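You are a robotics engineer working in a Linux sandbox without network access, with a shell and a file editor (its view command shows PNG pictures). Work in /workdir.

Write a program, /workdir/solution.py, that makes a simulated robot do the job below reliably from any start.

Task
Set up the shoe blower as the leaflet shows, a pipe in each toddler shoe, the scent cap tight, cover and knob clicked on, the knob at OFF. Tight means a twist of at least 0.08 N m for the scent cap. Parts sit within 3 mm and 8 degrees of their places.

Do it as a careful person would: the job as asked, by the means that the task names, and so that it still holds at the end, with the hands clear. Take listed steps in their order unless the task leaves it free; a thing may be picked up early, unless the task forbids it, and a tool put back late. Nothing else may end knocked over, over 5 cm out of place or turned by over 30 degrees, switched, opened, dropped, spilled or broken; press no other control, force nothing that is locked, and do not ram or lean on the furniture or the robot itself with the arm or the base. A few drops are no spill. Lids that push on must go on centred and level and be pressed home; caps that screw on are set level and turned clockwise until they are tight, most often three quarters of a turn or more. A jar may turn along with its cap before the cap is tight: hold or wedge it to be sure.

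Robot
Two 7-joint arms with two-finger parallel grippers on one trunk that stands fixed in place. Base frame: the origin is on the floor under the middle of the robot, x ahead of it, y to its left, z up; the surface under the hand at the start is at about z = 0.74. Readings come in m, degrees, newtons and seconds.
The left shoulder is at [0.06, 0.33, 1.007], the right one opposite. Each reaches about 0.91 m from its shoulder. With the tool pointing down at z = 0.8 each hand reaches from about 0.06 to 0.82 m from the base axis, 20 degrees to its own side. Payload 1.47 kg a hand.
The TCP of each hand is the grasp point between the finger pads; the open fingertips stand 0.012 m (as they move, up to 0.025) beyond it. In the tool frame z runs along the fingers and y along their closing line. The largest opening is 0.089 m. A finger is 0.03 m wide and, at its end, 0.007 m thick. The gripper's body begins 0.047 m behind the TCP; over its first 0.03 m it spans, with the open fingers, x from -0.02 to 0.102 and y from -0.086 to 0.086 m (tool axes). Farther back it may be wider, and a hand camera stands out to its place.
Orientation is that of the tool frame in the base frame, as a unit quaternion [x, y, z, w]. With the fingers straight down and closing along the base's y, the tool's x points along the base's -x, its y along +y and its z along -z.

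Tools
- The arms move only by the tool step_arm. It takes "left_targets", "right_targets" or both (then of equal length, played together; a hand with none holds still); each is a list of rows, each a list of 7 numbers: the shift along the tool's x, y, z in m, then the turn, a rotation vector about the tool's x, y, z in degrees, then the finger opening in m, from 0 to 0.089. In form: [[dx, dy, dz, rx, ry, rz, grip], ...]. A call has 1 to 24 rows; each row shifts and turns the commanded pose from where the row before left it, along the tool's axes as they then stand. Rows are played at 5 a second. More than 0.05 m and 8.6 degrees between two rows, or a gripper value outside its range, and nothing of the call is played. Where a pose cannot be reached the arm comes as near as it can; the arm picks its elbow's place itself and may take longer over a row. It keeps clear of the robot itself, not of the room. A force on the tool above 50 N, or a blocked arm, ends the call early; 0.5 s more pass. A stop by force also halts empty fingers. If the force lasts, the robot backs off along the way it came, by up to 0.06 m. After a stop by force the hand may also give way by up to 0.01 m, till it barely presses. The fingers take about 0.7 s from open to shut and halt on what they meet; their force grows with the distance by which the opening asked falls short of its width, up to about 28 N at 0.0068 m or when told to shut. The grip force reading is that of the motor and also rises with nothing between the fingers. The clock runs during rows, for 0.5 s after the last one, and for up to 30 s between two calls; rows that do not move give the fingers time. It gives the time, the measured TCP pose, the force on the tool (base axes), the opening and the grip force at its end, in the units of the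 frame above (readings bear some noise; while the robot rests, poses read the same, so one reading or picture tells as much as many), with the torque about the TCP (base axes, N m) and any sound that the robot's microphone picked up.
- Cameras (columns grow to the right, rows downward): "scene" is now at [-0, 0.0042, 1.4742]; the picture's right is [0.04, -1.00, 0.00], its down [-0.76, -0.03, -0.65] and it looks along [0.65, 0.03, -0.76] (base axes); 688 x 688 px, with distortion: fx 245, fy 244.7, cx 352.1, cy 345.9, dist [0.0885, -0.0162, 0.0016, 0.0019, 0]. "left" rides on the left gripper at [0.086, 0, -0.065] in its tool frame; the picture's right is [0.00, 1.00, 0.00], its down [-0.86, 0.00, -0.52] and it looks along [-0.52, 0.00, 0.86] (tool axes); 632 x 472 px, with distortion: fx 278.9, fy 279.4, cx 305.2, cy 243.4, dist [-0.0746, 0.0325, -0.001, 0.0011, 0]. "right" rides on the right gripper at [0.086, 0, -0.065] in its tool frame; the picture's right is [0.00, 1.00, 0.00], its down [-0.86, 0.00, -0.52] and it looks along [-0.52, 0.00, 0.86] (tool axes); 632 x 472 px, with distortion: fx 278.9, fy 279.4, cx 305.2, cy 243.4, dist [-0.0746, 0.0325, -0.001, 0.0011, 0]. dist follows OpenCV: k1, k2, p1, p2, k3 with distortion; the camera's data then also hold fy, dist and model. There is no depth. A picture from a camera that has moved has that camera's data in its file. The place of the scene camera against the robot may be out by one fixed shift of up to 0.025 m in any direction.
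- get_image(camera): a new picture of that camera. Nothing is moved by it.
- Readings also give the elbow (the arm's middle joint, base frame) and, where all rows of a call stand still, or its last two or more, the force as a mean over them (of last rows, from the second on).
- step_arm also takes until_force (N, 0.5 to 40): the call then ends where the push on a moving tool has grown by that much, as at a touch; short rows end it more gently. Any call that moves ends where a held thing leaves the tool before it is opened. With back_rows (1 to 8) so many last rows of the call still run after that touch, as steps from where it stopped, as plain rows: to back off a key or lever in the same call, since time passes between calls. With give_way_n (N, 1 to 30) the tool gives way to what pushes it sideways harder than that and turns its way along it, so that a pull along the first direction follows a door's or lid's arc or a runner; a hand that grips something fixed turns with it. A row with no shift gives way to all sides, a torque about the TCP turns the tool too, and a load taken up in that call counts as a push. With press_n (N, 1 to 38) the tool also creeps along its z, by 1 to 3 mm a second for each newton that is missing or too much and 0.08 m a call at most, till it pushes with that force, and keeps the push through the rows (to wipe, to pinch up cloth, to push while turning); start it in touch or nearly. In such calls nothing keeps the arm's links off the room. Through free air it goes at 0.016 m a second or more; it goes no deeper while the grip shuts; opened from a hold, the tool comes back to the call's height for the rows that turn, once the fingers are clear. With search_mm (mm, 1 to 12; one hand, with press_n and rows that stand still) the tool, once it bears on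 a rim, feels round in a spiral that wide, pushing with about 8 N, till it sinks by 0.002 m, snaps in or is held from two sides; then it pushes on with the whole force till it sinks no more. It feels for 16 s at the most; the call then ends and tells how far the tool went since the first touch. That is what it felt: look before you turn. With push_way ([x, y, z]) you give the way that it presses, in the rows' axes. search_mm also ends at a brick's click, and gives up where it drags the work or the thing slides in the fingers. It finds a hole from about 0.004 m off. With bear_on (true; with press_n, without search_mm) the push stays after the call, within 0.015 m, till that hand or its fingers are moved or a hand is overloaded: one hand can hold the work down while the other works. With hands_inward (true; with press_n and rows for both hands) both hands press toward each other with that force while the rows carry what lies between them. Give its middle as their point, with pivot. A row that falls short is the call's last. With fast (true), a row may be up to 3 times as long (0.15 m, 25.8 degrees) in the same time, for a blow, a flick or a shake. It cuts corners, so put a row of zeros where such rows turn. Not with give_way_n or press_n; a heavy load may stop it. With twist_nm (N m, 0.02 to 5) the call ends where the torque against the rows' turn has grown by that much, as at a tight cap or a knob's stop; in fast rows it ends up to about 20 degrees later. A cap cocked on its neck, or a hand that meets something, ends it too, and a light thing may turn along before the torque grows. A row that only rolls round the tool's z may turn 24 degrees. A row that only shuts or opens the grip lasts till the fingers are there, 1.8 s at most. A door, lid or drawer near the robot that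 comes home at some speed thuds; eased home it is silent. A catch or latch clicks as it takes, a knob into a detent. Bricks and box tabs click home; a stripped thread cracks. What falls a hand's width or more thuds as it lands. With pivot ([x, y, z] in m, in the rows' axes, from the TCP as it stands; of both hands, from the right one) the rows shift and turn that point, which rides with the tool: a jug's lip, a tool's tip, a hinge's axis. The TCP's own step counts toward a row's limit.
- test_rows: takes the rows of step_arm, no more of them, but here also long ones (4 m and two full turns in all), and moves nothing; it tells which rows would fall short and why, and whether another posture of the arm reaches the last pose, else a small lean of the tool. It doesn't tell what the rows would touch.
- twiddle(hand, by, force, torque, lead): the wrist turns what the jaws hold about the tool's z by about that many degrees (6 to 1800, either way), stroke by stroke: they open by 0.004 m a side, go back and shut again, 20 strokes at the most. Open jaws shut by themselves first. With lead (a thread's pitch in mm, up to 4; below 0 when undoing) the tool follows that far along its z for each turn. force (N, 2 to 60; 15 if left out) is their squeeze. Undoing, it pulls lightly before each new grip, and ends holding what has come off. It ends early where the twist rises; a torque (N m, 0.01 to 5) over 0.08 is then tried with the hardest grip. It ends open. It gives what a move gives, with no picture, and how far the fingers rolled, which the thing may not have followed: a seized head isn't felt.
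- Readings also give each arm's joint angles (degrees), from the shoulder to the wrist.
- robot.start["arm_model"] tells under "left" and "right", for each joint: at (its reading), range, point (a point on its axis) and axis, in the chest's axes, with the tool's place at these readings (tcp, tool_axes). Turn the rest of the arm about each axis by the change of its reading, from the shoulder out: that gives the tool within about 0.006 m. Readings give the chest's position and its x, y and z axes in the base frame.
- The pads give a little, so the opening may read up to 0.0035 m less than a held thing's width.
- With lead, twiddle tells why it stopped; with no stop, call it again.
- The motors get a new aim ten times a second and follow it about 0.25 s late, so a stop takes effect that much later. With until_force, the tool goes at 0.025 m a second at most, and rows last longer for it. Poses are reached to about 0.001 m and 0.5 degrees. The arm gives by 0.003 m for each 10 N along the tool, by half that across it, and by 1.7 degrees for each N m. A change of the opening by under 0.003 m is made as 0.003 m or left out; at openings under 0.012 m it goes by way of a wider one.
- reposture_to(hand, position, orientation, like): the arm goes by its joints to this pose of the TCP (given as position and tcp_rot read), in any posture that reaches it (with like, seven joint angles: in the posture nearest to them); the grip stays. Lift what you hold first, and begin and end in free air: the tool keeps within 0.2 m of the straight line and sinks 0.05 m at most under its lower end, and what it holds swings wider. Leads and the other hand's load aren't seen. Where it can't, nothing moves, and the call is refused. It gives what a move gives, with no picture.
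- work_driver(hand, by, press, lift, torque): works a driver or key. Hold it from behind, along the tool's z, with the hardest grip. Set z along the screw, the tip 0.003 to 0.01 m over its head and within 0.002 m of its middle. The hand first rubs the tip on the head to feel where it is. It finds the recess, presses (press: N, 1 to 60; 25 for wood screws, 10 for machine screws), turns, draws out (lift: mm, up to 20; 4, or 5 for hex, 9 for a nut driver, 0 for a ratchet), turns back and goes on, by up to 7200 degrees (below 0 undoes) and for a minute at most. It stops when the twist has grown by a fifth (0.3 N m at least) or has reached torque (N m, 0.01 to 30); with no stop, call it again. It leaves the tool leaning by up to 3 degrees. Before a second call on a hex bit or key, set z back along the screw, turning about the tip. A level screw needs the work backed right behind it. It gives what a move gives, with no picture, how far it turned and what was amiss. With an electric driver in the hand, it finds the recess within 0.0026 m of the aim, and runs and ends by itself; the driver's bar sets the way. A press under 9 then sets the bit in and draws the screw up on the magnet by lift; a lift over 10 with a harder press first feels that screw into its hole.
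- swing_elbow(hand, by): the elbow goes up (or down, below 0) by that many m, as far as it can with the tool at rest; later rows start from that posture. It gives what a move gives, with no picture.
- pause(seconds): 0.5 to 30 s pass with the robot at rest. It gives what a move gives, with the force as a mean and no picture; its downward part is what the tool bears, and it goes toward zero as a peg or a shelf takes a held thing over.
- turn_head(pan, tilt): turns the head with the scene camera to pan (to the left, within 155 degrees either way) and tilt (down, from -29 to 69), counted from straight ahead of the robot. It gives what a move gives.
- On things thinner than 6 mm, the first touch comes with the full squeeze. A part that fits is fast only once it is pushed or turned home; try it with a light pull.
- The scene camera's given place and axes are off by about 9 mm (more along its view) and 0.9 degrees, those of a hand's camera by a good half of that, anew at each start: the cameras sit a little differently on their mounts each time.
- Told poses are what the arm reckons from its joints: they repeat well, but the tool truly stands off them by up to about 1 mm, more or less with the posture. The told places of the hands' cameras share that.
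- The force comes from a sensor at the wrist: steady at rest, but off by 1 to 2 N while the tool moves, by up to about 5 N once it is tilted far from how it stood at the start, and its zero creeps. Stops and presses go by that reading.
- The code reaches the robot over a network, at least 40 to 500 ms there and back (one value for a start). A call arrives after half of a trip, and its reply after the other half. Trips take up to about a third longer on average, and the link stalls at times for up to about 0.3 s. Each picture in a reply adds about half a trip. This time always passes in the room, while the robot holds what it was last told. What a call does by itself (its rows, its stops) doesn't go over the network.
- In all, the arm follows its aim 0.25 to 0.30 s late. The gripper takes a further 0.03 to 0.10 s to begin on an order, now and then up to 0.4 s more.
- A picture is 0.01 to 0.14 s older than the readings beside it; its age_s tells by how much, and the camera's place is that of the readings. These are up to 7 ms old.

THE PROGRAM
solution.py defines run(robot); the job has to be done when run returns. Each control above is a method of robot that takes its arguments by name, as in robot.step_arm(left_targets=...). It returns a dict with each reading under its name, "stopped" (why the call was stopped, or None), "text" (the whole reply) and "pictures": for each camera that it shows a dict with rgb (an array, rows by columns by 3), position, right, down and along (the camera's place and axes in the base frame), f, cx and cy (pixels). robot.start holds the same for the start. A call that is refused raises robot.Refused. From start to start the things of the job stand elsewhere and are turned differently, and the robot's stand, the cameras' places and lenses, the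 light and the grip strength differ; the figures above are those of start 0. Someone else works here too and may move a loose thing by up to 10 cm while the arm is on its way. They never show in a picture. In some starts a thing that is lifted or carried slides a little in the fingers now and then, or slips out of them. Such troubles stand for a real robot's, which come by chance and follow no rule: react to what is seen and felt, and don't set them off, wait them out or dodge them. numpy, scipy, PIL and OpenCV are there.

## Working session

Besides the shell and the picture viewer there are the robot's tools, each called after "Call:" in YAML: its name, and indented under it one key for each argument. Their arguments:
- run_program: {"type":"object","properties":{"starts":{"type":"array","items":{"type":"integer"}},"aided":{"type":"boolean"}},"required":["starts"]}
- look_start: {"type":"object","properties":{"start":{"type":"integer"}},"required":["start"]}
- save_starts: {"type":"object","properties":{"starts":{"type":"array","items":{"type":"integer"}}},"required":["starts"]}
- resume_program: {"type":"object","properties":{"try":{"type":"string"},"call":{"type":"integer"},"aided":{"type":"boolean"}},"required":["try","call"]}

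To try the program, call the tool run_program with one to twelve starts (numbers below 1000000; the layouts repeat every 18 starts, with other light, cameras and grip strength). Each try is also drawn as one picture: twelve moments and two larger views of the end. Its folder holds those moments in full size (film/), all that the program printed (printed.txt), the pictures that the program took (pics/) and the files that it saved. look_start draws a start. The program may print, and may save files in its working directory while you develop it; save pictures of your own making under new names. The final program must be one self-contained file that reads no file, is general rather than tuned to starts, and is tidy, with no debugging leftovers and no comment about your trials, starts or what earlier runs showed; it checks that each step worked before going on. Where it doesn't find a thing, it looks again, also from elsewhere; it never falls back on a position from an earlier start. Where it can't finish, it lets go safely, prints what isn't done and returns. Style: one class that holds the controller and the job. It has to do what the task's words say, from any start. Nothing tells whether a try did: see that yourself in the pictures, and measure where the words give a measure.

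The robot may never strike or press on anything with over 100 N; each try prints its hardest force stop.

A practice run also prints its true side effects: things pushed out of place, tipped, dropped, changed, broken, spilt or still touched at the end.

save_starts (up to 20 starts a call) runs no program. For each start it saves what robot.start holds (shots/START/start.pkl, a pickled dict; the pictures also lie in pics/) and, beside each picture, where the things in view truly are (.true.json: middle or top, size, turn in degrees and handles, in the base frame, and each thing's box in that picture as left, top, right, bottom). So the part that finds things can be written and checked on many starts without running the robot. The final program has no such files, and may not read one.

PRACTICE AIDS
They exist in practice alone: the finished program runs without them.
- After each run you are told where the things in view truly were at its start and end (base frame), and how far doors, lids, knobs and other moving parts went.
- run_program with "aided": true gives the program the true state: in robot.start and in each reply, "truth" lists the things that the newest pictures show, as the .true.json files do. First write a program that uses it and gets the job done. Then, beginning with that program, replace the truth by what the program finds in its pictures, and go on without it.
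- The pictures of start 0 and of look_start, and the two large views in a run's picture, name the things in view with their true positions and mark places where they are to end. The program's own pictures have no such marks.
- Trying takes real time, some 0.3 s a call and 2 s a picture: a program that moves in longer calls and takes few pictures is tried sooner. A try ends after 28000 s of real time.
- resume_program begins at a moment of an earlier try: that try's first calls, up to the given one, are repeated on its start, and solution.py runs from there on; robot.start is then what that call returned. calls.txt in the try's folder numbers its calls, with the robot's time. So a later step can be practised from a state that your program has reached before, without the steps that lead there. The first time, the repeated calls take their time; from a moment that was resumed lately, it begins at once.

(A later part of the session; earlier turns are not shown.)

View /workdir/v/a.png

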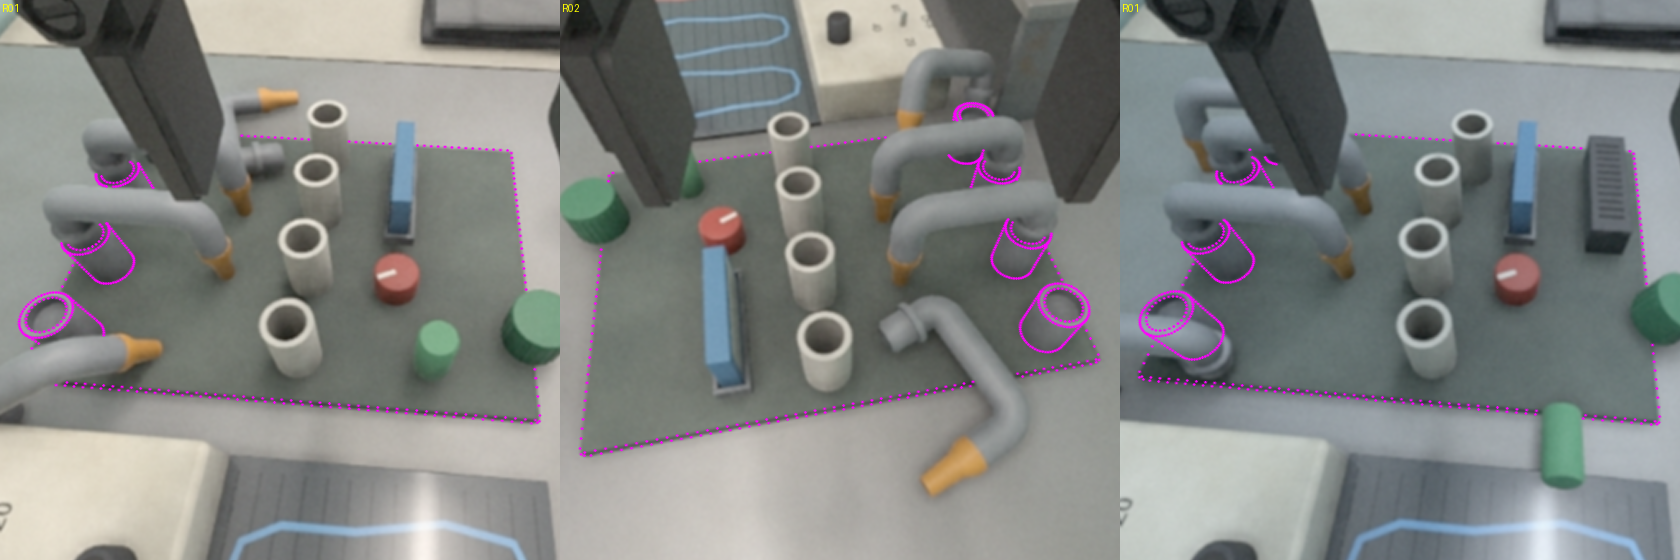

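```bash
cd /workdir && wc -l dev/p*.py && cat dev/p0_head.py dev/p1_kin.py
```

```text
   94 dev/p0_head.py
   55 dev/p1_kin.py
  102 dev/p2_mesh.py
  320 dev/p3_vision.py
  165 dev/p4_things.py
  186 dev/p5_plan.py
  922 total
"""Sets up the shoe blower from its leaflet with two arms and their hand cameras."""
from itertools import product
from types import SimpleNamespace as Record

import cv2
import numpy as np
from scipy.ndimage import gaussian_filter, maximum_filter
from scipy.optimize import linear_sum_assignment
from scipy.spatial import cKDTree
from scipy.spatial.transform import Rotation

MM = 0.001
HANDS = ("left", "right")
UP = np.array([0.0, 0.0, 1.0])
OPEN = 0.089


# ---------------------------------------------------------------- poses (4 x 4 matrices)

def spin(axis, degrees):
    """Turn about x, y or z (axis 0, 1 or 2); an array of angles gives an array of poses."""
    angle = np.radians(degrees)
    i, j = (axis + 1) % 3, (axis + 2) % 3
    pose = np.tile(np.eye(4), np.shape(angle) + (1, 1))
    pose[..., i, i] = pose[..., j, j] = np.cos(angle)
    pose[..., j, i] = np.sin(angle)
    pose[..., i, j] = -np.sin(angle)
    return pose


def shift(*offset):
    offset = np.asarray(offset[0] if len(offset) == 1 else offset, float)
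    pose = np.tile(np.eye(4), offset.shape[:-1] + (1, 1))
    pose[..., :3, 3] = offset
    return pose


def pose_of(position, rotation):
    pose = shift(position)
    pose[..., :3, :3] = rotation
    return pose


def inverse(pose):
    back = np.swapaxes(pose[..., :3, :3], -1, -2)
    return pose_of(-(back @ pose[..., :3, 3:])[..., 0], back)


def apply(pose, points):
    return points @ np.swapaxes(pose[..., :3, :3], -1, -2) + pose[..., None, :3, 3]


def twist(change):
    """The pose of a small change: three shifts and a rotation vector."""
    return pose_of(change[..., :3], Rotation.from_rotvec(change[..., 3:]).as_matrix())


def unit(vectors):
    return vectors / np.maximum(np.linalg.norm(vectors, axis=-1, keepdims=True), 1e-12)


def wrap(degrees):
    return (degrees + 180.0) % 360.0 - 180.0


def gap(a, b):
    """Distance and angle in degrees between two poses."""
    cosine = (np.sum(a[..., :3, :3] * b[..., :3, :3], axis=(-1, -2)) - 1) / 2
    return np.linalg.norm(a[..., :3, 3] - b[..., :3, 3], axis=-1), np.degrees(np.arccos(np.clip(cosine, -1, 1)))


def blend(a, b, share):
    turn = Rotation.from_matrix(a[:3, :3].T @ b[:3, :3]).as_rotvec()
    return pose_of(a[:3, 3] + share * (b[:3, 3] - a[:3, 3]), a[:3, :3] @ Rotation.from_rotvec(share * turn).as_matrix())


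def turn_onto(a, b):
    """The least rotation that takes one direction onto another."""
    axis = np.cross(a, b)
    return Rotation.from_rotvec(unit(axis) * np.arctan2(np.linalg.norm(axis), a @ b)).as_matrix()


def tilt_of(pose):
    return np.degrees(np.arccos(np.clip(pose[..., 2, 2], -1, 1)))


def yaw_of(pose):
    return np.degrees(np.arctan2(pose[..., 1, 0], pose[..., 0, 0]))


def hand_at(position, heading=0.0, pitch=0.0):
    """Tool pose with the fingers down, leaning by pitch toward heading, the camera behind them."""
    return shift(position) @ spin(2, heading) @ spin(1, 180.0 - np.asarray(pitch))


# ---------------------------------------------------------------- the arms

SHOULDER = {"left": np.array([0.06, 0.33, 1.007]), "right": np.array([0.06, -0.33, 1.007])}
SIDE = {"left": 1.0, "right": -1.0}
UPPER_ARM = np.array([0.0525, 0.0, 0.293])
FOREARM = np.array([-0.0775, 0.0, 0.3425])
WRIST = np.array([-0.076, 0.0, 0.2468])
LOWEST = np.array([-175.0, -116.0, -175.0, -3.0, -175.0, -95.0, -175.0])
HIGHEST = np.array([175.0, 118.0, 175.0, 181.0, 175.0, 178.0, 175.0])


def forward(hand, joints):
    """Tool pose and the chain of link ends (shoulder, elbow, wrist, flange) at these joint angles."""
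    q = np.moveaxis(np.asarray(joints, float), -1, 0)
    roll = -SIDE[hand] * q
    elbow = shift(SHOULDER[hand]) @ spin(2, roll[0]) @ spin(1, q[1]) @ spin(2, roll[2]) @ shift(UPPER_ARM) @ spin(1, q[3])
    wrist = elbow @ shift(FOREARM) @ spin(2, roll[4]) @ spin(1, q[5])
    tool = wrist @ shift(WRIST) @ spin(2, roll[6] + 180.0)
    chain = [np.broadcast_to(shift(SHOULDER[hand]), tool.shape), elbow, elbow @ shift(FOREARM[0], 0, 0.06), wrist,
             tool @ shift(0, 0, -WRIST[2]), tool @ shift(0, 0, -0.13)]
    return tool, np.stack([link[..., :3, 3] for link in chain], -2)


def postures(hand, tools, step=4.0):
    """All postures that reach the tool poses, sampled along the last joint, each with its strain."""
    last = np.arange(-172.0, 172.1, step)
    frame = np.asarray(tools)[..., None, None, :, :] @ spin(2, -180.0 - last)[:, None]
    axes = frame[..., :3, :3]
    wrist = frame[..., :3, 3] - axes @ WRIST - SHOULDER[hand]
    upper, fore = np.linalg.norm(UPPER_ARM), np.linalg.norm(FOREARM)
    straight = np.arctan2(UPPER_ARM[0], UPPER_ARM[2]) - np.arctan2(FOREARM[0], FOREARM[2])
    with np.errstate(invalid="ignore"):
        q4 = straight + np.arccos((np.sum(wrist ** 2, -1) - upper ** 2 - fore ** 2) / (2 * upper * fore))
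        across = UPPER_ARM[0] * np.cos(q4) - UPPER_ARM[2] * np.sin(q4) + FOREARM[0]
        along = UPPER_ARM[0] * np.sin(q4) + UPPER_ARM[2] * np.cos(q4) + FOREARM[2]
        a, b, c = np.moveaxis((wrist[..., None, :] @ axes)[..., 0, :], -1, 0)
        q6 = np.array([1.0, -1.0]) * np.arccos(along / np.hypot(a, c)) - np.arctan2(a, c)
        q5 = np.arctan2(0.0, across) - np.arctan2(b, a * np.cos(q6) + c * np.sin(q6))
        q4, q5, q6 = np.degrees(np.broadcast_arrays(q4, q5, q6))
        arm = frame @ spin(1, -q6) @ spin(2, -q5) @ spin(1, -q4)
        q1 = np.degrees(np.arctan2(arm[..., 1, 2], arm[..., 0, 2]))
        q3 = np.degrees(np.arctan2(arm[..., 2, 1], -arm[..., 2, 0]))
        q = np.stack(np.broadcast_arrays(q1, tilt_of(arm), q3, q4, wrap(q5), wrap(q6), last[:, None]), -1)
        q[..., ::2] *= -SIDE[hand]
        elbow = arm[..., :3, :3] @ UPPER_ARM
        outward = SIDE[hand] * np.sum(unit(np.cross(UP, wrist)) * arm[..., :3, 2], -1)
        margin = np.minimum(q - LOWEST, HIGHEST - q).min(-1)
        strain = (4 * (outward - 0.2) ** 2 + (q[..., 4] / 90) ** 2 + np.maximum(0, 1 - margin / 25) ** 2 * 2
                  + np.maximum(0, (62 - q4) / 12) ** 2 + np.maximum(0, (25 - q[..., 5]) / 30) ** 2
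                  + np.maximum(0, 1 - q[..., 1] / 12) ** 2)
        usable = (margin > 4) & (q4 > 36) & (elbow[..., 2] > 0.02) & (outward > -0.45) & (np.abs(q[..., 4]) < 110)
    shape = q.shape[:-3] + (-1,)
    return q.reshape(shape + (7,)), np.where(usable, strain, np.inf).reshape(shape)
```

```bash
cd /workdir && cat dev/p2_mesh.py dev/p3_vision.py
```

```text
# ---------------------------------------------------------------- shapes (given in mm, kept in m)

ANY, CREAM, WHITE, BLACK, SLATE, GREY, ORANGE, GREEN, RED, BLUE, AZURE, PINK, SKY = range(13)
# For each paint, against the blower's cream: log red/green, log blue/green, their play, the least and most log light.
PALETTE = np.array([
    (0.0, 0.0, 99.0, -9.0, 9.0), (-0.01, 0.01, 0.035, -1.0, 0.4), (-0.02, 0.03, 0.09, -0.6, 0.4), (-0.04, 0.06, 0.06, -3.0, -1.05),
    (-0.03, 0.09, 0.04, -3.0, -0.7), (-0.08, 0.1, 0.035, -1.15, -0.2), (0.29, -0.52, 0.13, -1.3, 0.3), (-0.5, -0.2, 0.12, -1.4, 0.0),
    (0.75, -0.02, 0.18, -1.1, 0.2), (-0.45, 0.5, 0.13, -1.1, 0.2), (-0.39, 0.32, 0.08, -1.0, 0.1), (0.4, 0.01, 0.13, -0.6, 0.3),
    (-0.29, 0.29, 0.08, -0.25, 0.4)], np.float32)


def spread_along(starts, ends, spacing):
    """Evenly spaced points on many segments, with the segment that each belongs to."""
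    counts = np.ceil(np.linalg.norm(ends - starts, axis=1) / spacing - 1e-6).astype(int)
    owner = np.repeat(np.arange(len(counts)), counts)
    share = (np.arange(len(owner)) - np.repeat(np.cumsum(counts) - counts, counts) + 0.5) / counts[owner]
    return starts[owner] + share[:, None] * (ends - starts)[owner], owner


def loft(rings, paints, spacing=3 * MM):
    """A surface through closed rings: triangles, samples of its edges and samples of its skin."""
    rings = np.asarray(rings, float) * MM
    ahead = np.roll(rings, -1, 1)
    a, b, c, d = rings[:-1], ahead[:-1], ahead[1:], rings[1:]
    normals = unit(np.cross(c - a, d - b) * 1e6)
    paints = np.asarray(paints)
    paints = np.broadcast_to(paints[:, None] if paints.ndim == 1 else paints, a.shape[:2])
    padded, painted = np.concatenate([normals[:1], normals, normals[-1:]]), np.pad(paints, ((1, 1), (0, 0)))
    border = np.zeros(rings.shape[:2], bool)
    border[[0, -1]] = True

    def both(around, lengthwise):
        return np.concatenate([x.reshape((-1,) + x.shape[2:]) for x in (around, lengthwise)])

    starts, ends = both(rings, d), both(ahead, a)
    sides = np.stack([both(padded[1:], normals), both(padded[:-1], np.roll(normals, 1, 1))], 1)
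    coats = np.stack([both(painted[1:], paints), both(painted[:-1], np.roll(paints, 1, 1))], 1)
    sharp = (np.sum(sides[:, 0] * sides[:, 1], 1) < 0.75) | (coats[:, 0] != coats[:, 1]) | both(border, np.zeros(paints.shape, bool))
    points, edge = spread_along(starts, ends, spacing)
    length = np.linalg.norm(ends - starts, axis=1)[edge] / np.bincount(edge)[edge]

    triangles = np.concatenate([np.stack(t, 2).reshape(-1, 3, 3) for t in ((a, b, c), (a, c, d))])
    area = np.linalg.norm(np.cross(triangles[:, 1] - triangles[:, 0], triangles[:, 2] - triangles[:, 0]), axis=1) / 2
    count = int(np.ceil(area.sum() / spacing ** 2))
    face = np.searchsorted(np.cumsum(area), (np.arange(count) + 0.5) / count * area.sum())
    u, v = np.sqrt((np.arange(count) * 0.7548777 + 0.5) % 1), (np.arange(count) * 0.5698403 + 0.5) % 1
    skin = np.einsum("kn,nkj->nj", [1 - u, u * (1 - v), u * v], triangles[face])
    quad = face % paints.size
    return Record(triangles=triangles[area > 1e-10], points=points, tangents=unit(ends - starts)[edge], sides=sides[edge],
                  coats=coats[edge], sharp=sharp[edge], length=length,
                  skin=skin, normals=normals.reshape(-1, 3)[quad], paints=paints.ravel()[quad])


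def joined(*meshes):
    return Record(**{key: np.concatenate([vars(mesh)[key] for mesh in meshes]) for key in vars(meshes[0])})


def circle(radius, z=0.0, at=(0.0, 0.0), corners=28):
    angle = np.arange(corners) * 2 * np.pi / corners
    return np.column_stack([at[0] + radius * np.cos(angle), at[1] + radius * np.sin(angle), np.full(corners, z)])


def oblong(half_x, half_y, z, at=(0.0, 0.0)):
    return [[at[0] + i * half_x, at[1] + j * half_y, z] for i, j in ((1, -1), (1, 1), (-1, 1), (-1, -1))]


def lathe(profile, paints, at=(0.0, 0.0)):
    return loft([circle(radius, z, at) for radius, z in profile], paints)


def casing(profile, paints, at=(0.0, 0.0), spacing=3 * MM):
    return loft([oblong(half_x, half_y, z, at) for half_x, half_y, z in profile], paints, spacing)


def block(low, high, paint=ANY, spacing=3 * MM):
    (x, y, _), at = np.abs(np.subtract(high, low)) / 2, np.add(high, low) / 2
    return casing([(0, 0, low[2]), (x, y, low[2]), (x, y, high[2]), (0, 0, high[2])], paint, at, spacing)


def stroke(corners, z, width, paint):
    """A printed closed line."""
    corners = np.asarray(corners, float)
    normal = unit(np.roll(corners, -1, 0) - corners) @ [[0, -1], [1, 0]]
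    before = np.roll(normal, 1, 0)
    mitre = (normal + before) / (1 + np.sum(normal * before, 1))[:, None] * width / 2
    return loft([np.column_stack([corners + side * mitre, np.full(len(corners), z)]) for side in (1, -1)], paint)



def mirrored(half):
    """A smooth closed curve from points on its left half."""
    ring = np.r_[half, np.multiply(half[-2:0:-1], (1, -1, 1))][::-1]
    between = (9 * (ring + np.roll(ring, -1, 0)) - np.roll(ring, 1, 0) - np.roll(ring, -2, 0)) / 16
    return np.roll(np.stack([ring, between], 1).reshape(-1, 3), 2, 0)


def cord(path, radius, paint):
    """A thin tube along a path that runs nearly level."""
    side = unit(np.cross(UP, np.gradient(path, axis=0)))
    ring = circle(radius, corners=10)
    return loft(path[:, None] + ring[:, :1] * side[:, None] + ring[:, 1:2] * UP, paint, 4 * MM)

# ---------------------------------------------------------------- pictures

BOX = block((0, 0, 0), (1, 1, 1)).triangles / MM
LOOSE = np.repeat([8 * MM, 0.2], 3)


def make_view(picture):
    """An undistorted picture with the told place of its camera."""
    lens = np.array([[picture["f"], 0, picture["cx"]], [0, picture.get("fy", picture["f"]), picture["cy"]], [0, 0, 1.0]])
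    height, width = picture["rgb"].shape[:2]
    u, v = cv2.initUndistortRectifyMap(lens, np.array(picture.get("dist", np.zeros(5)), float), None, lens,
                                       (width, height), cv2.CV_32FC1)
    rgb = cv2.remap(np.asarray(picture["rgb"], np.float32), u, v, cv2.INTER_CUBIC, borderMode=cv2.BORDER_REPLICATE)
    axes = Rotation.from_matrix(np.column_stack([picture["right"], picture["down"], picture["along"]])).as_matrix()
    told = pose_of(picture["position"], axes)
    valid = (u > 2) & (u < width - 3) & (v > 2) & (v < height - 3)
    valid[:3] = valid[-3:] = valid[:, :3] = valid[:, -3:] = False
    return Record(rgb=cv2.GaussianBlur(np.clip(rgb, 0, 255), (0, 0), 0.7), valid=valid, told=told, lens=lens)


def correct(view, errors):
    """Allows for a camera's errors: three shifts, three turns, two focal lengths and the picture's centre."""
    view.pose = view.told @ twist(errors[:6])
    view.focal, view.centre = view.lens.diagonal()[:2] * (1 + errors[6:8]), view.lens[:2, 2] + errors[8:]


def settle_view(view, errors, white):
    """Completes a view with its camera's true place, its tones and the gripper's shape in it."""
    correct(view, errors)
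    view.white = np.float32(white)
    view.tone = tones(view.rgb / view.white)
    blocks = [apply(view.tool, BOX * (high - low + 2) * MM + (low - 1) * MM) for low, high in hand_blocks(view.opening)]
    view.hand, clear = np.concatenate(blocks), view.valid.astype(np.uint8)
    for corners in blocks:
        pixels, depth = project(view, corners.reshape(-1, 3))
        if np.sum(depth > 5 * MM) > 3:
            cv2.fillConvexPoly(clear, cv2.convexHull(np.clip(pixels[depth > 5 * MM], -3000, 3000).astype(np.int32)), 0)
    view.clear = clear > 0
    return view


def tones(colours):
    """Two measures of hue and one of light."""
    red, green, blue = np.moveaxis(np.log(colours + 0.06, dtype=np.float32), -1, 0)
    return np.stack([red - green, blue - green, np.maximum(np.maximum(red, green), blue)], -1)


def likeness(tone, paint):
    """How well tones suit paints, from 0 to 1."""
    red, blue, play, dark, bright = np.moveaxis(PALETTE[paint], -1, 0)
    beyond = np.maximum(np.maximum(dark - tone[..., 2], tone[..., 2] - bright), 0) / 0.12
    play = play + 0.09 * np.maximum(-1.25 - tone[..., 2], 0)
    return (1 + (((tone[..., 0] - red) ** 2 + (tone[..., 1] - blue) ** 2) / play ** 2 + beyond ** 2) ** 2 / 8) ** -1


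def project(view, points):
    local = (points - view.pose[:3, 3]) @ view.pose[:3, :3]
    return local[..., :2] / np.maximum(local[..., 2:], 1e-3) * view.focal + view.centre, local[..., 2]


def lookup(image, pixels):
    """Nearest values of an image; pixels outside it take the border's."""
    column = np.clip(np.rint(pixels[..., 0]), 0, image.shape[1] - 1).astype(np.intp)
    return image[np.clip(np.rint(pixels[..., 1]), 0, image.shape[0] - 1).astype(np.intp), column]


def hidden(view, points, triangles, margin=0.8 * MM):
    """Which points lie behind any of the triangles."""
    pixels, depth = project(view, points)
    corners, far = project(view, triangles)
    low, high = corners.min(1), corners.max(1)
    edge1, edge2 = corners[:, 1] - corners[:, 0], corners[:, 2] - corners[:, 0]
    area = edge1[:, 0] * edge2[:, 1] - edge1[:, 1] * edge2[:, 0]
    near = np.flatnonzero((far.min(1) > 5 * MM) & (area < -1e-6) & (high > pixels.min(0, initial=1e9)).all(1)
                          & (low < pixels.max(0, initial=-1e9)).all(1))
    u, v = pixels[:, :1], pixels[:, 1:]
    i, j = np.nonzero((u >= low[near, 0]) & (u <= high[near, 0]) & (v >= low[near, 1]) & (v <= high[near, 1]))
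    j = near[j]
    offset = pixels[i] - corners[j, 0]
    s = (offset[:, 0] * edge2[j, 1] - offset[:, 1] * edge2[j, 0]) / area[j]
    t = (offset[:, 1] * edge1[j, 0] - offset[:, 0] * edge1[j, 1]) / area[j]
    nearness = (1 - s - t) / far[j, 0] + s / far[j, 1] + t / far[j, 2]
    covered = (s >= 0) & (t >= 0) & (s + t <= 1) & (nearness * (depth[i] - margin) > 1)
    return np.bincount(i[covered], minlength=len(points)) > 0


def outline(view, mesh, pose, screens=()):
    """The visible edge samples of a mesh: pixels, directions across them and the paints on both sides."""
    eye = apply(inverse(pose), view.pose[None, :3, 3])
    facing = np.einsum("nsj,nj->ns", mesh.sides, eye - mesh.points) > 0
    index = np.flatnonzero((facing[:, 0] != facing[:, 1]) | (facing[:, 0] & mesh.sharp))
    points = apply(pose, mesh.points[index])
    pixels, depth = project(view, points)
    keep = lookup(view.valid, pixels) & (depth > 0.03)
    keep[keep] = ~hidden(view, points[keep], np.concatenate([apply(pose, mesh.triangles), view.hand, *screens]))
    index, points, pixels = index[keep], points[keep], pixels[keep]
    along = (project(view, points + 1e-4 * mesh.tangents[index] @ pose[:3, :3].T)[0] - pixels) / 1e-4
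    return Record(local=mesh.points[index], points=points, pixels=pixels, across=unit(along) @ [[0, -1], [1, 0]],
                  coats=np.where(facing[index], mesh.coats[index], ANY),
                  weight=np.minimum(np.linalg.norm(along, axis=1) * mesh.length[index], 6.0))


def colour_steps(view, line, reach):
    """The strongest steps in colour across each edge sample: their offsets in pixels and their credit."""
    offsets = np.arange(-reach - 3, reach + 3.1)
    grid = line.pixels[:, None] + offsets[:, None] * line.across[:, None]
    sideways = (line.across @ [[0, -1], [1, 0]])[:, None]
    strip = sum(cv2.remap(view.rgb, (grid + k * sideways).astype(np.float32), None, cv2.INTER_LINEAR,
                          borderMode=cv2.BORDER_REPLICATE) for k in (-1.3, 0, 1.3)) / 3
    slope = np.linalg.norm(strip[:, 2:] - strip[:, :-2], axis=2) / 2
    before, middle, after = slope[:, 1:-3], slope[:, 2:-2], slope[:, 3:-1]
    place = offsets[3:-3] + np.clip((before - after) / np.minimum(before + after - 2 * middle, -1e-6) / 2, -0.5, 0.5)
    credit = (middle >= before) * (middle > after) * middle ** 2 / (middle ** 2 + 3.5 ** 2)
    tone = tones(strip / view.white)
    credit *= (0.2 + 0.8 * likeness(tone[:, 5:-1], line.coats[:, :1])) * (0.2 + 0.8 * likeness(tone[:, 1:-5], line.coats[:, 1:]))
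    best = np.argsort(-credit, axis=1)[:, :4]
    return np.take_along_axis(place, best, 1), np.take_along_axis(credit, best, 1)


def motion_across(view, line, pivot):
    """Pixels that the samples move across their edges for a shift and a turn about the pivot."""
    local = (line.points - view.pose[:3, 3]) @ view.pose[:3, :3]
    lateral = line.across * view.focal / local[:, 2:]
    push = np.column_stack([lateral, -np.sum(lateral * local[:, :2], 1) / local[:, 2]]) @ view.pose[:3, :3].T
    return np.column_stack([push, np.cross(line.points - pivot, push)])


def step_toward(rows, blur, doubt, drift):
    """The change of some values that draws edge samples onto the steps near them.

    rows hold the samples' motions for each value, their weights and their steps; drift is the change made so far.
    """
    motion, weight, places, credit = map(np.concatenate, zip(*rows))
    stiffness, change = np.diag(1 / np.square(doubt)), np.zeros(len(doubt))
    for narrowing in (1.0, 1.0, 0.8, 0.8, 0.6, 0.6):
        share = credit * np.exp(-0.5 * ((places - (motion @ change)[:, None]) / (blur * narrowing)) ** 2)
        total = share.sum(1) + 1e-9
        weighted = motion.T * (weight / (6 * blur ** 2) * total / (total + 0.25))
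        change = np.linalg.solve(weighted @ motion + stiffness, weighted @ ((share * places).sum(1) / total) - stiffness @ drift)
    return change


def fit(mesh, pose, views, screens, doubt, blurs=(4.0, 2.0, 1.0), axes=np.eye(3)):
    """Moves a mesh until its edges lie on the pictures' edges.

    screens are triangles that may hide it; doubt is that in the first pose, along and about the given axes.
    """
    first, middle, axes = pose, mesh.skin.mean(0, keepdims=True), np.kron(np.eye(2), axes)
    for blur in blurs:
        pivot = apply(pose, middle)[0]
        lines = [(view, outline(view, mesh, pose, screens)) for view in views]
        rows = [(motion_across(view, line, pivot) @ axes, line.weight, *colour_steps(view, line, int(2.5 * blur) + 1))
                for view, line in lines if len(line.weight)]
        if rows:
            drift = np.r_[pivot - apply(first, middle)[0], Rotation.from_matrix(pose[:3, :3] @ first[:3, :3].T).as_rotvec()]
            pose = shift(pivot) @ twist(axes @ step_toward(rows, blur, doubt, drift @ axes)) @ shift(-pivot) @ pose
    return pose


def agreement(mesh, pose, views, screens):
    """How well the pictures bear out a pose, from 0 to 1."""
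    edges, seen, colour, skin = 0.0, 1e-9, 0.0, 1e-9
    every = slice(None, None, len(mesh.skin) // 250 + 1)
    points, normals, paints = apply(pose, mesh.skin[every]), mesh.normals[every] @ pose[:3, :3].T, mesh.paints[every]
    for view in views:
        line = outline(view, mesh, pose, screens)
        if len(line.weight) == 0:
            continue
        places, credit = colour_steps(view, line, 3)
        edges += line.weight @ np.max(credit * np.exp(-0.5 * (places / 1.2) ** 2), 1)
        seen += line.weight.sum()
        pixels, depth = project(view, points)
        weight = np.sum(normals * unit(view.pose[:3, 3] - points), 1) * lookup(view.valid, pixels) * (paints != ANY) / depth ** 2
        shown = np.flatnonzero((weight > 0) & (depth > 0.03))
        shown = shown[~hidden(view, points[shown], np.concatenate([apply(pose, mesh.triangles), view.hand, *screens]))]
        colour += weight[shown] @ likeness(lookup(view.tone, pixels[shown]), paints[shown])
        skin += weight[shown].sum()
    return edges / (seen + 60) * np.sqrt(colour / skin)


def paint_peaks(views, paint, radius, low, high, most):
    """Places in a box that several pictures show in one paint, the best first."""
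    grid = np.stack(np.meshgrid(*[np.arange(a, b, 5 * MM) for a, b in zip(low, high)], indexing="ij"), -1)
    votes, voters = np.zeros((2,) + grid.shape[:3], np.float32)
    for view in views:
        pixels, depth = project(view, grid)
        seen = lookup(view.clear, pixels) & (depth > 0.05) & (depth < 0.6)
        votes += seen * lookup(likeness(view.tone, paint), pixels)
        voters += seen
    share, width = (votes / (voters + 1)) ** 2, radius / (10 * MM)
    strength = gaussian_filter(share, width) - gaussian_filter(share, 2.5 * width)
    peaks = (strength == maximum_filter(strength, 2 * int(width) + 3)) & (strength > 0.01)
    return grid[peaks][np.argsort(-strength[peaks])[:most]]


def rough_scores(mesh, poses, views, width=3.5 * MM):
    """A quick, forgiving score for many poses: the right paint inside the outline and another colour outside it."""
    edge, every = slice(None, None, len(mesh.points) // 500 + 1), slice(None, None, len(mesh.skin) // 70 + 1)
    points, sides, coats = mesh.points[edge], mesh.sides[edge], mesh.coats[edge]
    skin, normals, paints = mesh.skin[every], mesh.normals[every], mesh.paints[every]
    sums = np.zeros((4, len(poses)))
    for view in views:
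        eyes = apply(inverse(poses), view.pose[None, :3, 3])[:, 0]

        def pixels_of(which, local):
            pixels, depth = project(view, np.einsum("nij,nj->ni", poses[which, :3, :3], local) + poses[which, :3, 3])
            return pixels, lookup(view.clear, pixels) * (depth > 0.03) * 0.3 / np.maximum(depth, 0.15)

        facing = np.einsum("pj,nsj->pns", eyes, sides, optimize=True) > np.einsum("nsj,nj->ns", sides, points)
        which, index = np.nonzero(facing[..., 0] != facing[..., 1])
        ray, out = unit(points[index] - eyes[which]), sides[index].sum(1)
        out = unit(out - ray * np.sum(out * ray, 1, keepdims=True)) * width
        (inner, weight), (outer, _) = pixels_of(which, points[index] - out), pixels_of(which, points[index] + out)
        step = np.sum((lookup(view.rgb, inner) - lookup(view.rgb, outer)) ** 2, 1)
        coat = coats[index, facing[which, index, 1].astype(int)]
        value = likeness(lookup(view.tone, inner), coat) * step / (step + 20.0 ** 2)
        value *= 1 - 0.6 * likeness(lookup(view.tone, outer), coat) * (coat != ANY)
        sums[:2] += [np.bincount(which, w, len(poses)) for w in (weight * value, weight)]
        which, index = np.nonzero((eyes @ normals.T > np.sum(normals * skin, 1)) & (paints != ANY))
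        pixels, weight = pixels_of(which, skin[index] - normals[index] * MM)
        sums[2:] += [np.bincount(which, w, len(poses)) for w in (weight * likeness(lookup(view.tone, pixels), paints[index]), weight)]
    return (sums[0] / (sums[1] + 20) + 0.1) * sums[2] / (sums[3] + 15)


def likely_poses(kind, views, low, high, most):
    """Rough poses of things of one kind within a box whose bottom is the table, the likeliest first."""
    random = np.random.default_rng(0)
    anchors = paint_peaks(views, kind.paint, kind.radius, low, high, 2 * most + 6)
    if len(anchors) == 0:
        return []
    poses = np.concatenate(shift(anchors)[:, None, None] @ kind.rests)
    middle = kind.mesh.skin.mean(0)
    for keep, play in ((8, 1.0), (6, 0.7), (5, 0.5), (4, 0.3), (4, 0.0)):
        height = apply(poses, kind.hull)[..., 2].min(-1) - low[2]
        aloft = height > 30 * MM
        poses[..., 2, 3] += np.where(aloft, 0, np.clip(height, 0, 8 * MM) - height)
        scores = rough_scores(kind.mesh, poses.reshape(-1, 4, 4), views).reshape(aloft.shape) * np.where(aloft, 0.7, 1)
        best = np.argsort(-scores.max(1))[:keep * (most + 1)]
        poses = np.take_along_axis(poses[best], np.argsort(-scores[best])[:, :4, None, None], 1)
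        if play:
            changes = random.normal(size=(64, 6)) * play * np.repeat([4 * MM, 0.12], 3)
            changes[:4] = 0
            poses = np.tile(poses, (1, 16, 1, 1)) @ shift(middle) @ twist(changes) @ shift(-middle)
    return poses[:, 0]


def turned_to_marks(kind, pose, views):
    """Of the poses with the same outline, the one whose light and dark marks the pictures show."""
    poses = pose @ kind.lookalikes
    credit = np.zeros(len(poses))
    for view, (light, dark, normal, contrast) in product(views, kind.marks):
        (light, _), (dark, depth) = project(view, apply(poses, light)), project(view, apply(poses, dark))
        facing = poses[:, :3, :3] @ normal @ unit(view.pose[:3, 3] - pose[:3, 3])
        weight = np.maximum(facing - 0.25, 0) * lookup(view.clear, light).all(1) * lookup(view.clear, dark).all(1) / depth[:, 0] ** 2
        pale = lookup(view.rgb[..., 1], light).mean(1) if light.size else 0.2 * view.white[1]
        ratio = (pale + 8) / (lookup(view.rgb[..., 1], dark).mean(1) + 8)
        credit += weight * np.tanh((np.log(ratio) / contrast - 1) / 3)
    return poses[np.argmax(credit)]


def levelled(kind, pose):
    """The pose turned about the part's middle until its most upright axis is plumb."""
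    axis = pose[:3, np.argmax(np.abs(pose[2, :3]))]
    middle = apply(pose, kind.mesh.skin).mean(0)
    return shift(middle) @ pose_of(np.zeros(3), turn_onto(axis * np.sign(axis[2]), UP)) @ shift(-middle) @ pose


def refined(kind, pose, views, screens):
    """The best fit near a rough pose, and its score."""
    tries = []
    wide = (8.0, 5.0, 3.0, 1.5, 1.0)
    for start, blurs in ((pose, (3.0, 1.5, 1.0)), (pose, wide), (levelled(kind, pose), wide[1:])):
        end = fit(kind.mesh, start, views, screens, LOOSE, blurs)
        tries.append((agreement(kind.mesh, end, views, screens), end))
    return max(tries, key=lambda entry: entry[0])


def without(view, things):
    """The view with these things blotted out."""
    blot = np.zeros(view.clear.shape, np.uint8)
    for thing in things:
        pixels, depth = project(view, apply(thing.pose, thing.kind.mesh.skin))
        column, row = np.rint(pixels[lookup(view.valid, pixels) & (depth > 0.03)]).astype(int).T
        blot[row, column] = 1
    blot = cv2.erode(cv2.dilate(blot, np.ones((11, 11), np.uint8)), np.ones((9, 9), np.uint8))
    return Record(**{**vars(view), "clear": view.clear & (blot == 0)})


def screens_of(things):
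    return [apply(thing.pose, thing.kind.mesh.triangles) for thing in things]


def sunk_into(kind, pose, thing):
    """The share of a part's skin that would lie in another thing."""
    points = apply(inverse(thing.pose) @ pose, kind.mesh.skin[::8])
    distance, nearest = thing.kind.tree.query(points)
    depth = np.sum((thing.kind.mesh.skin[nearest] - points) * thing.kind.mesh.normals[nearest], 1)
    return np.mean((depth > -1.5 * MM) & (distance < np.maximum(4 * MM, 1.5 * depth)))


def seek(kind, views, low, high, known, wanted):
    """Finds up to so many things of one kind within a box, besides the known things."""
    found = []
    while len(found) < wanted:
        count, alike = len(found), [thing for thing in known + found if kind.paint in thing.kind.mesh.paints]
        screens = screens_of(known + found)
        rough = likely_poses(kind, [without(view, alike) for view in views], low, high, wanted - count)
        fits = [fit(kind.mesh, pose, views, screens, LOOSE) for pose in rough
                if all(sunk_into(kind, pose, thing) < 0.5 for thing in alike)]
        scores = np.array([agreement(kind.mesh, pose, views, screens) for pose in fits])
        for index in np.argsort(-scores):
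            if len(found) < wanted and all(sunk_into(kind, fits[index], thing) < 0.2 for thing in known + found):
                score, pose = refined(kind, fits[index], views, screens_of(known + found))
                if score < kind.least * (1.3 if len(found) > count else 1):
                    break
                found.append(Record(kind=kind, pose=turned_to_marks(kind, pose, views), score=score))
        if len(found) == count:
            break
    return found
```

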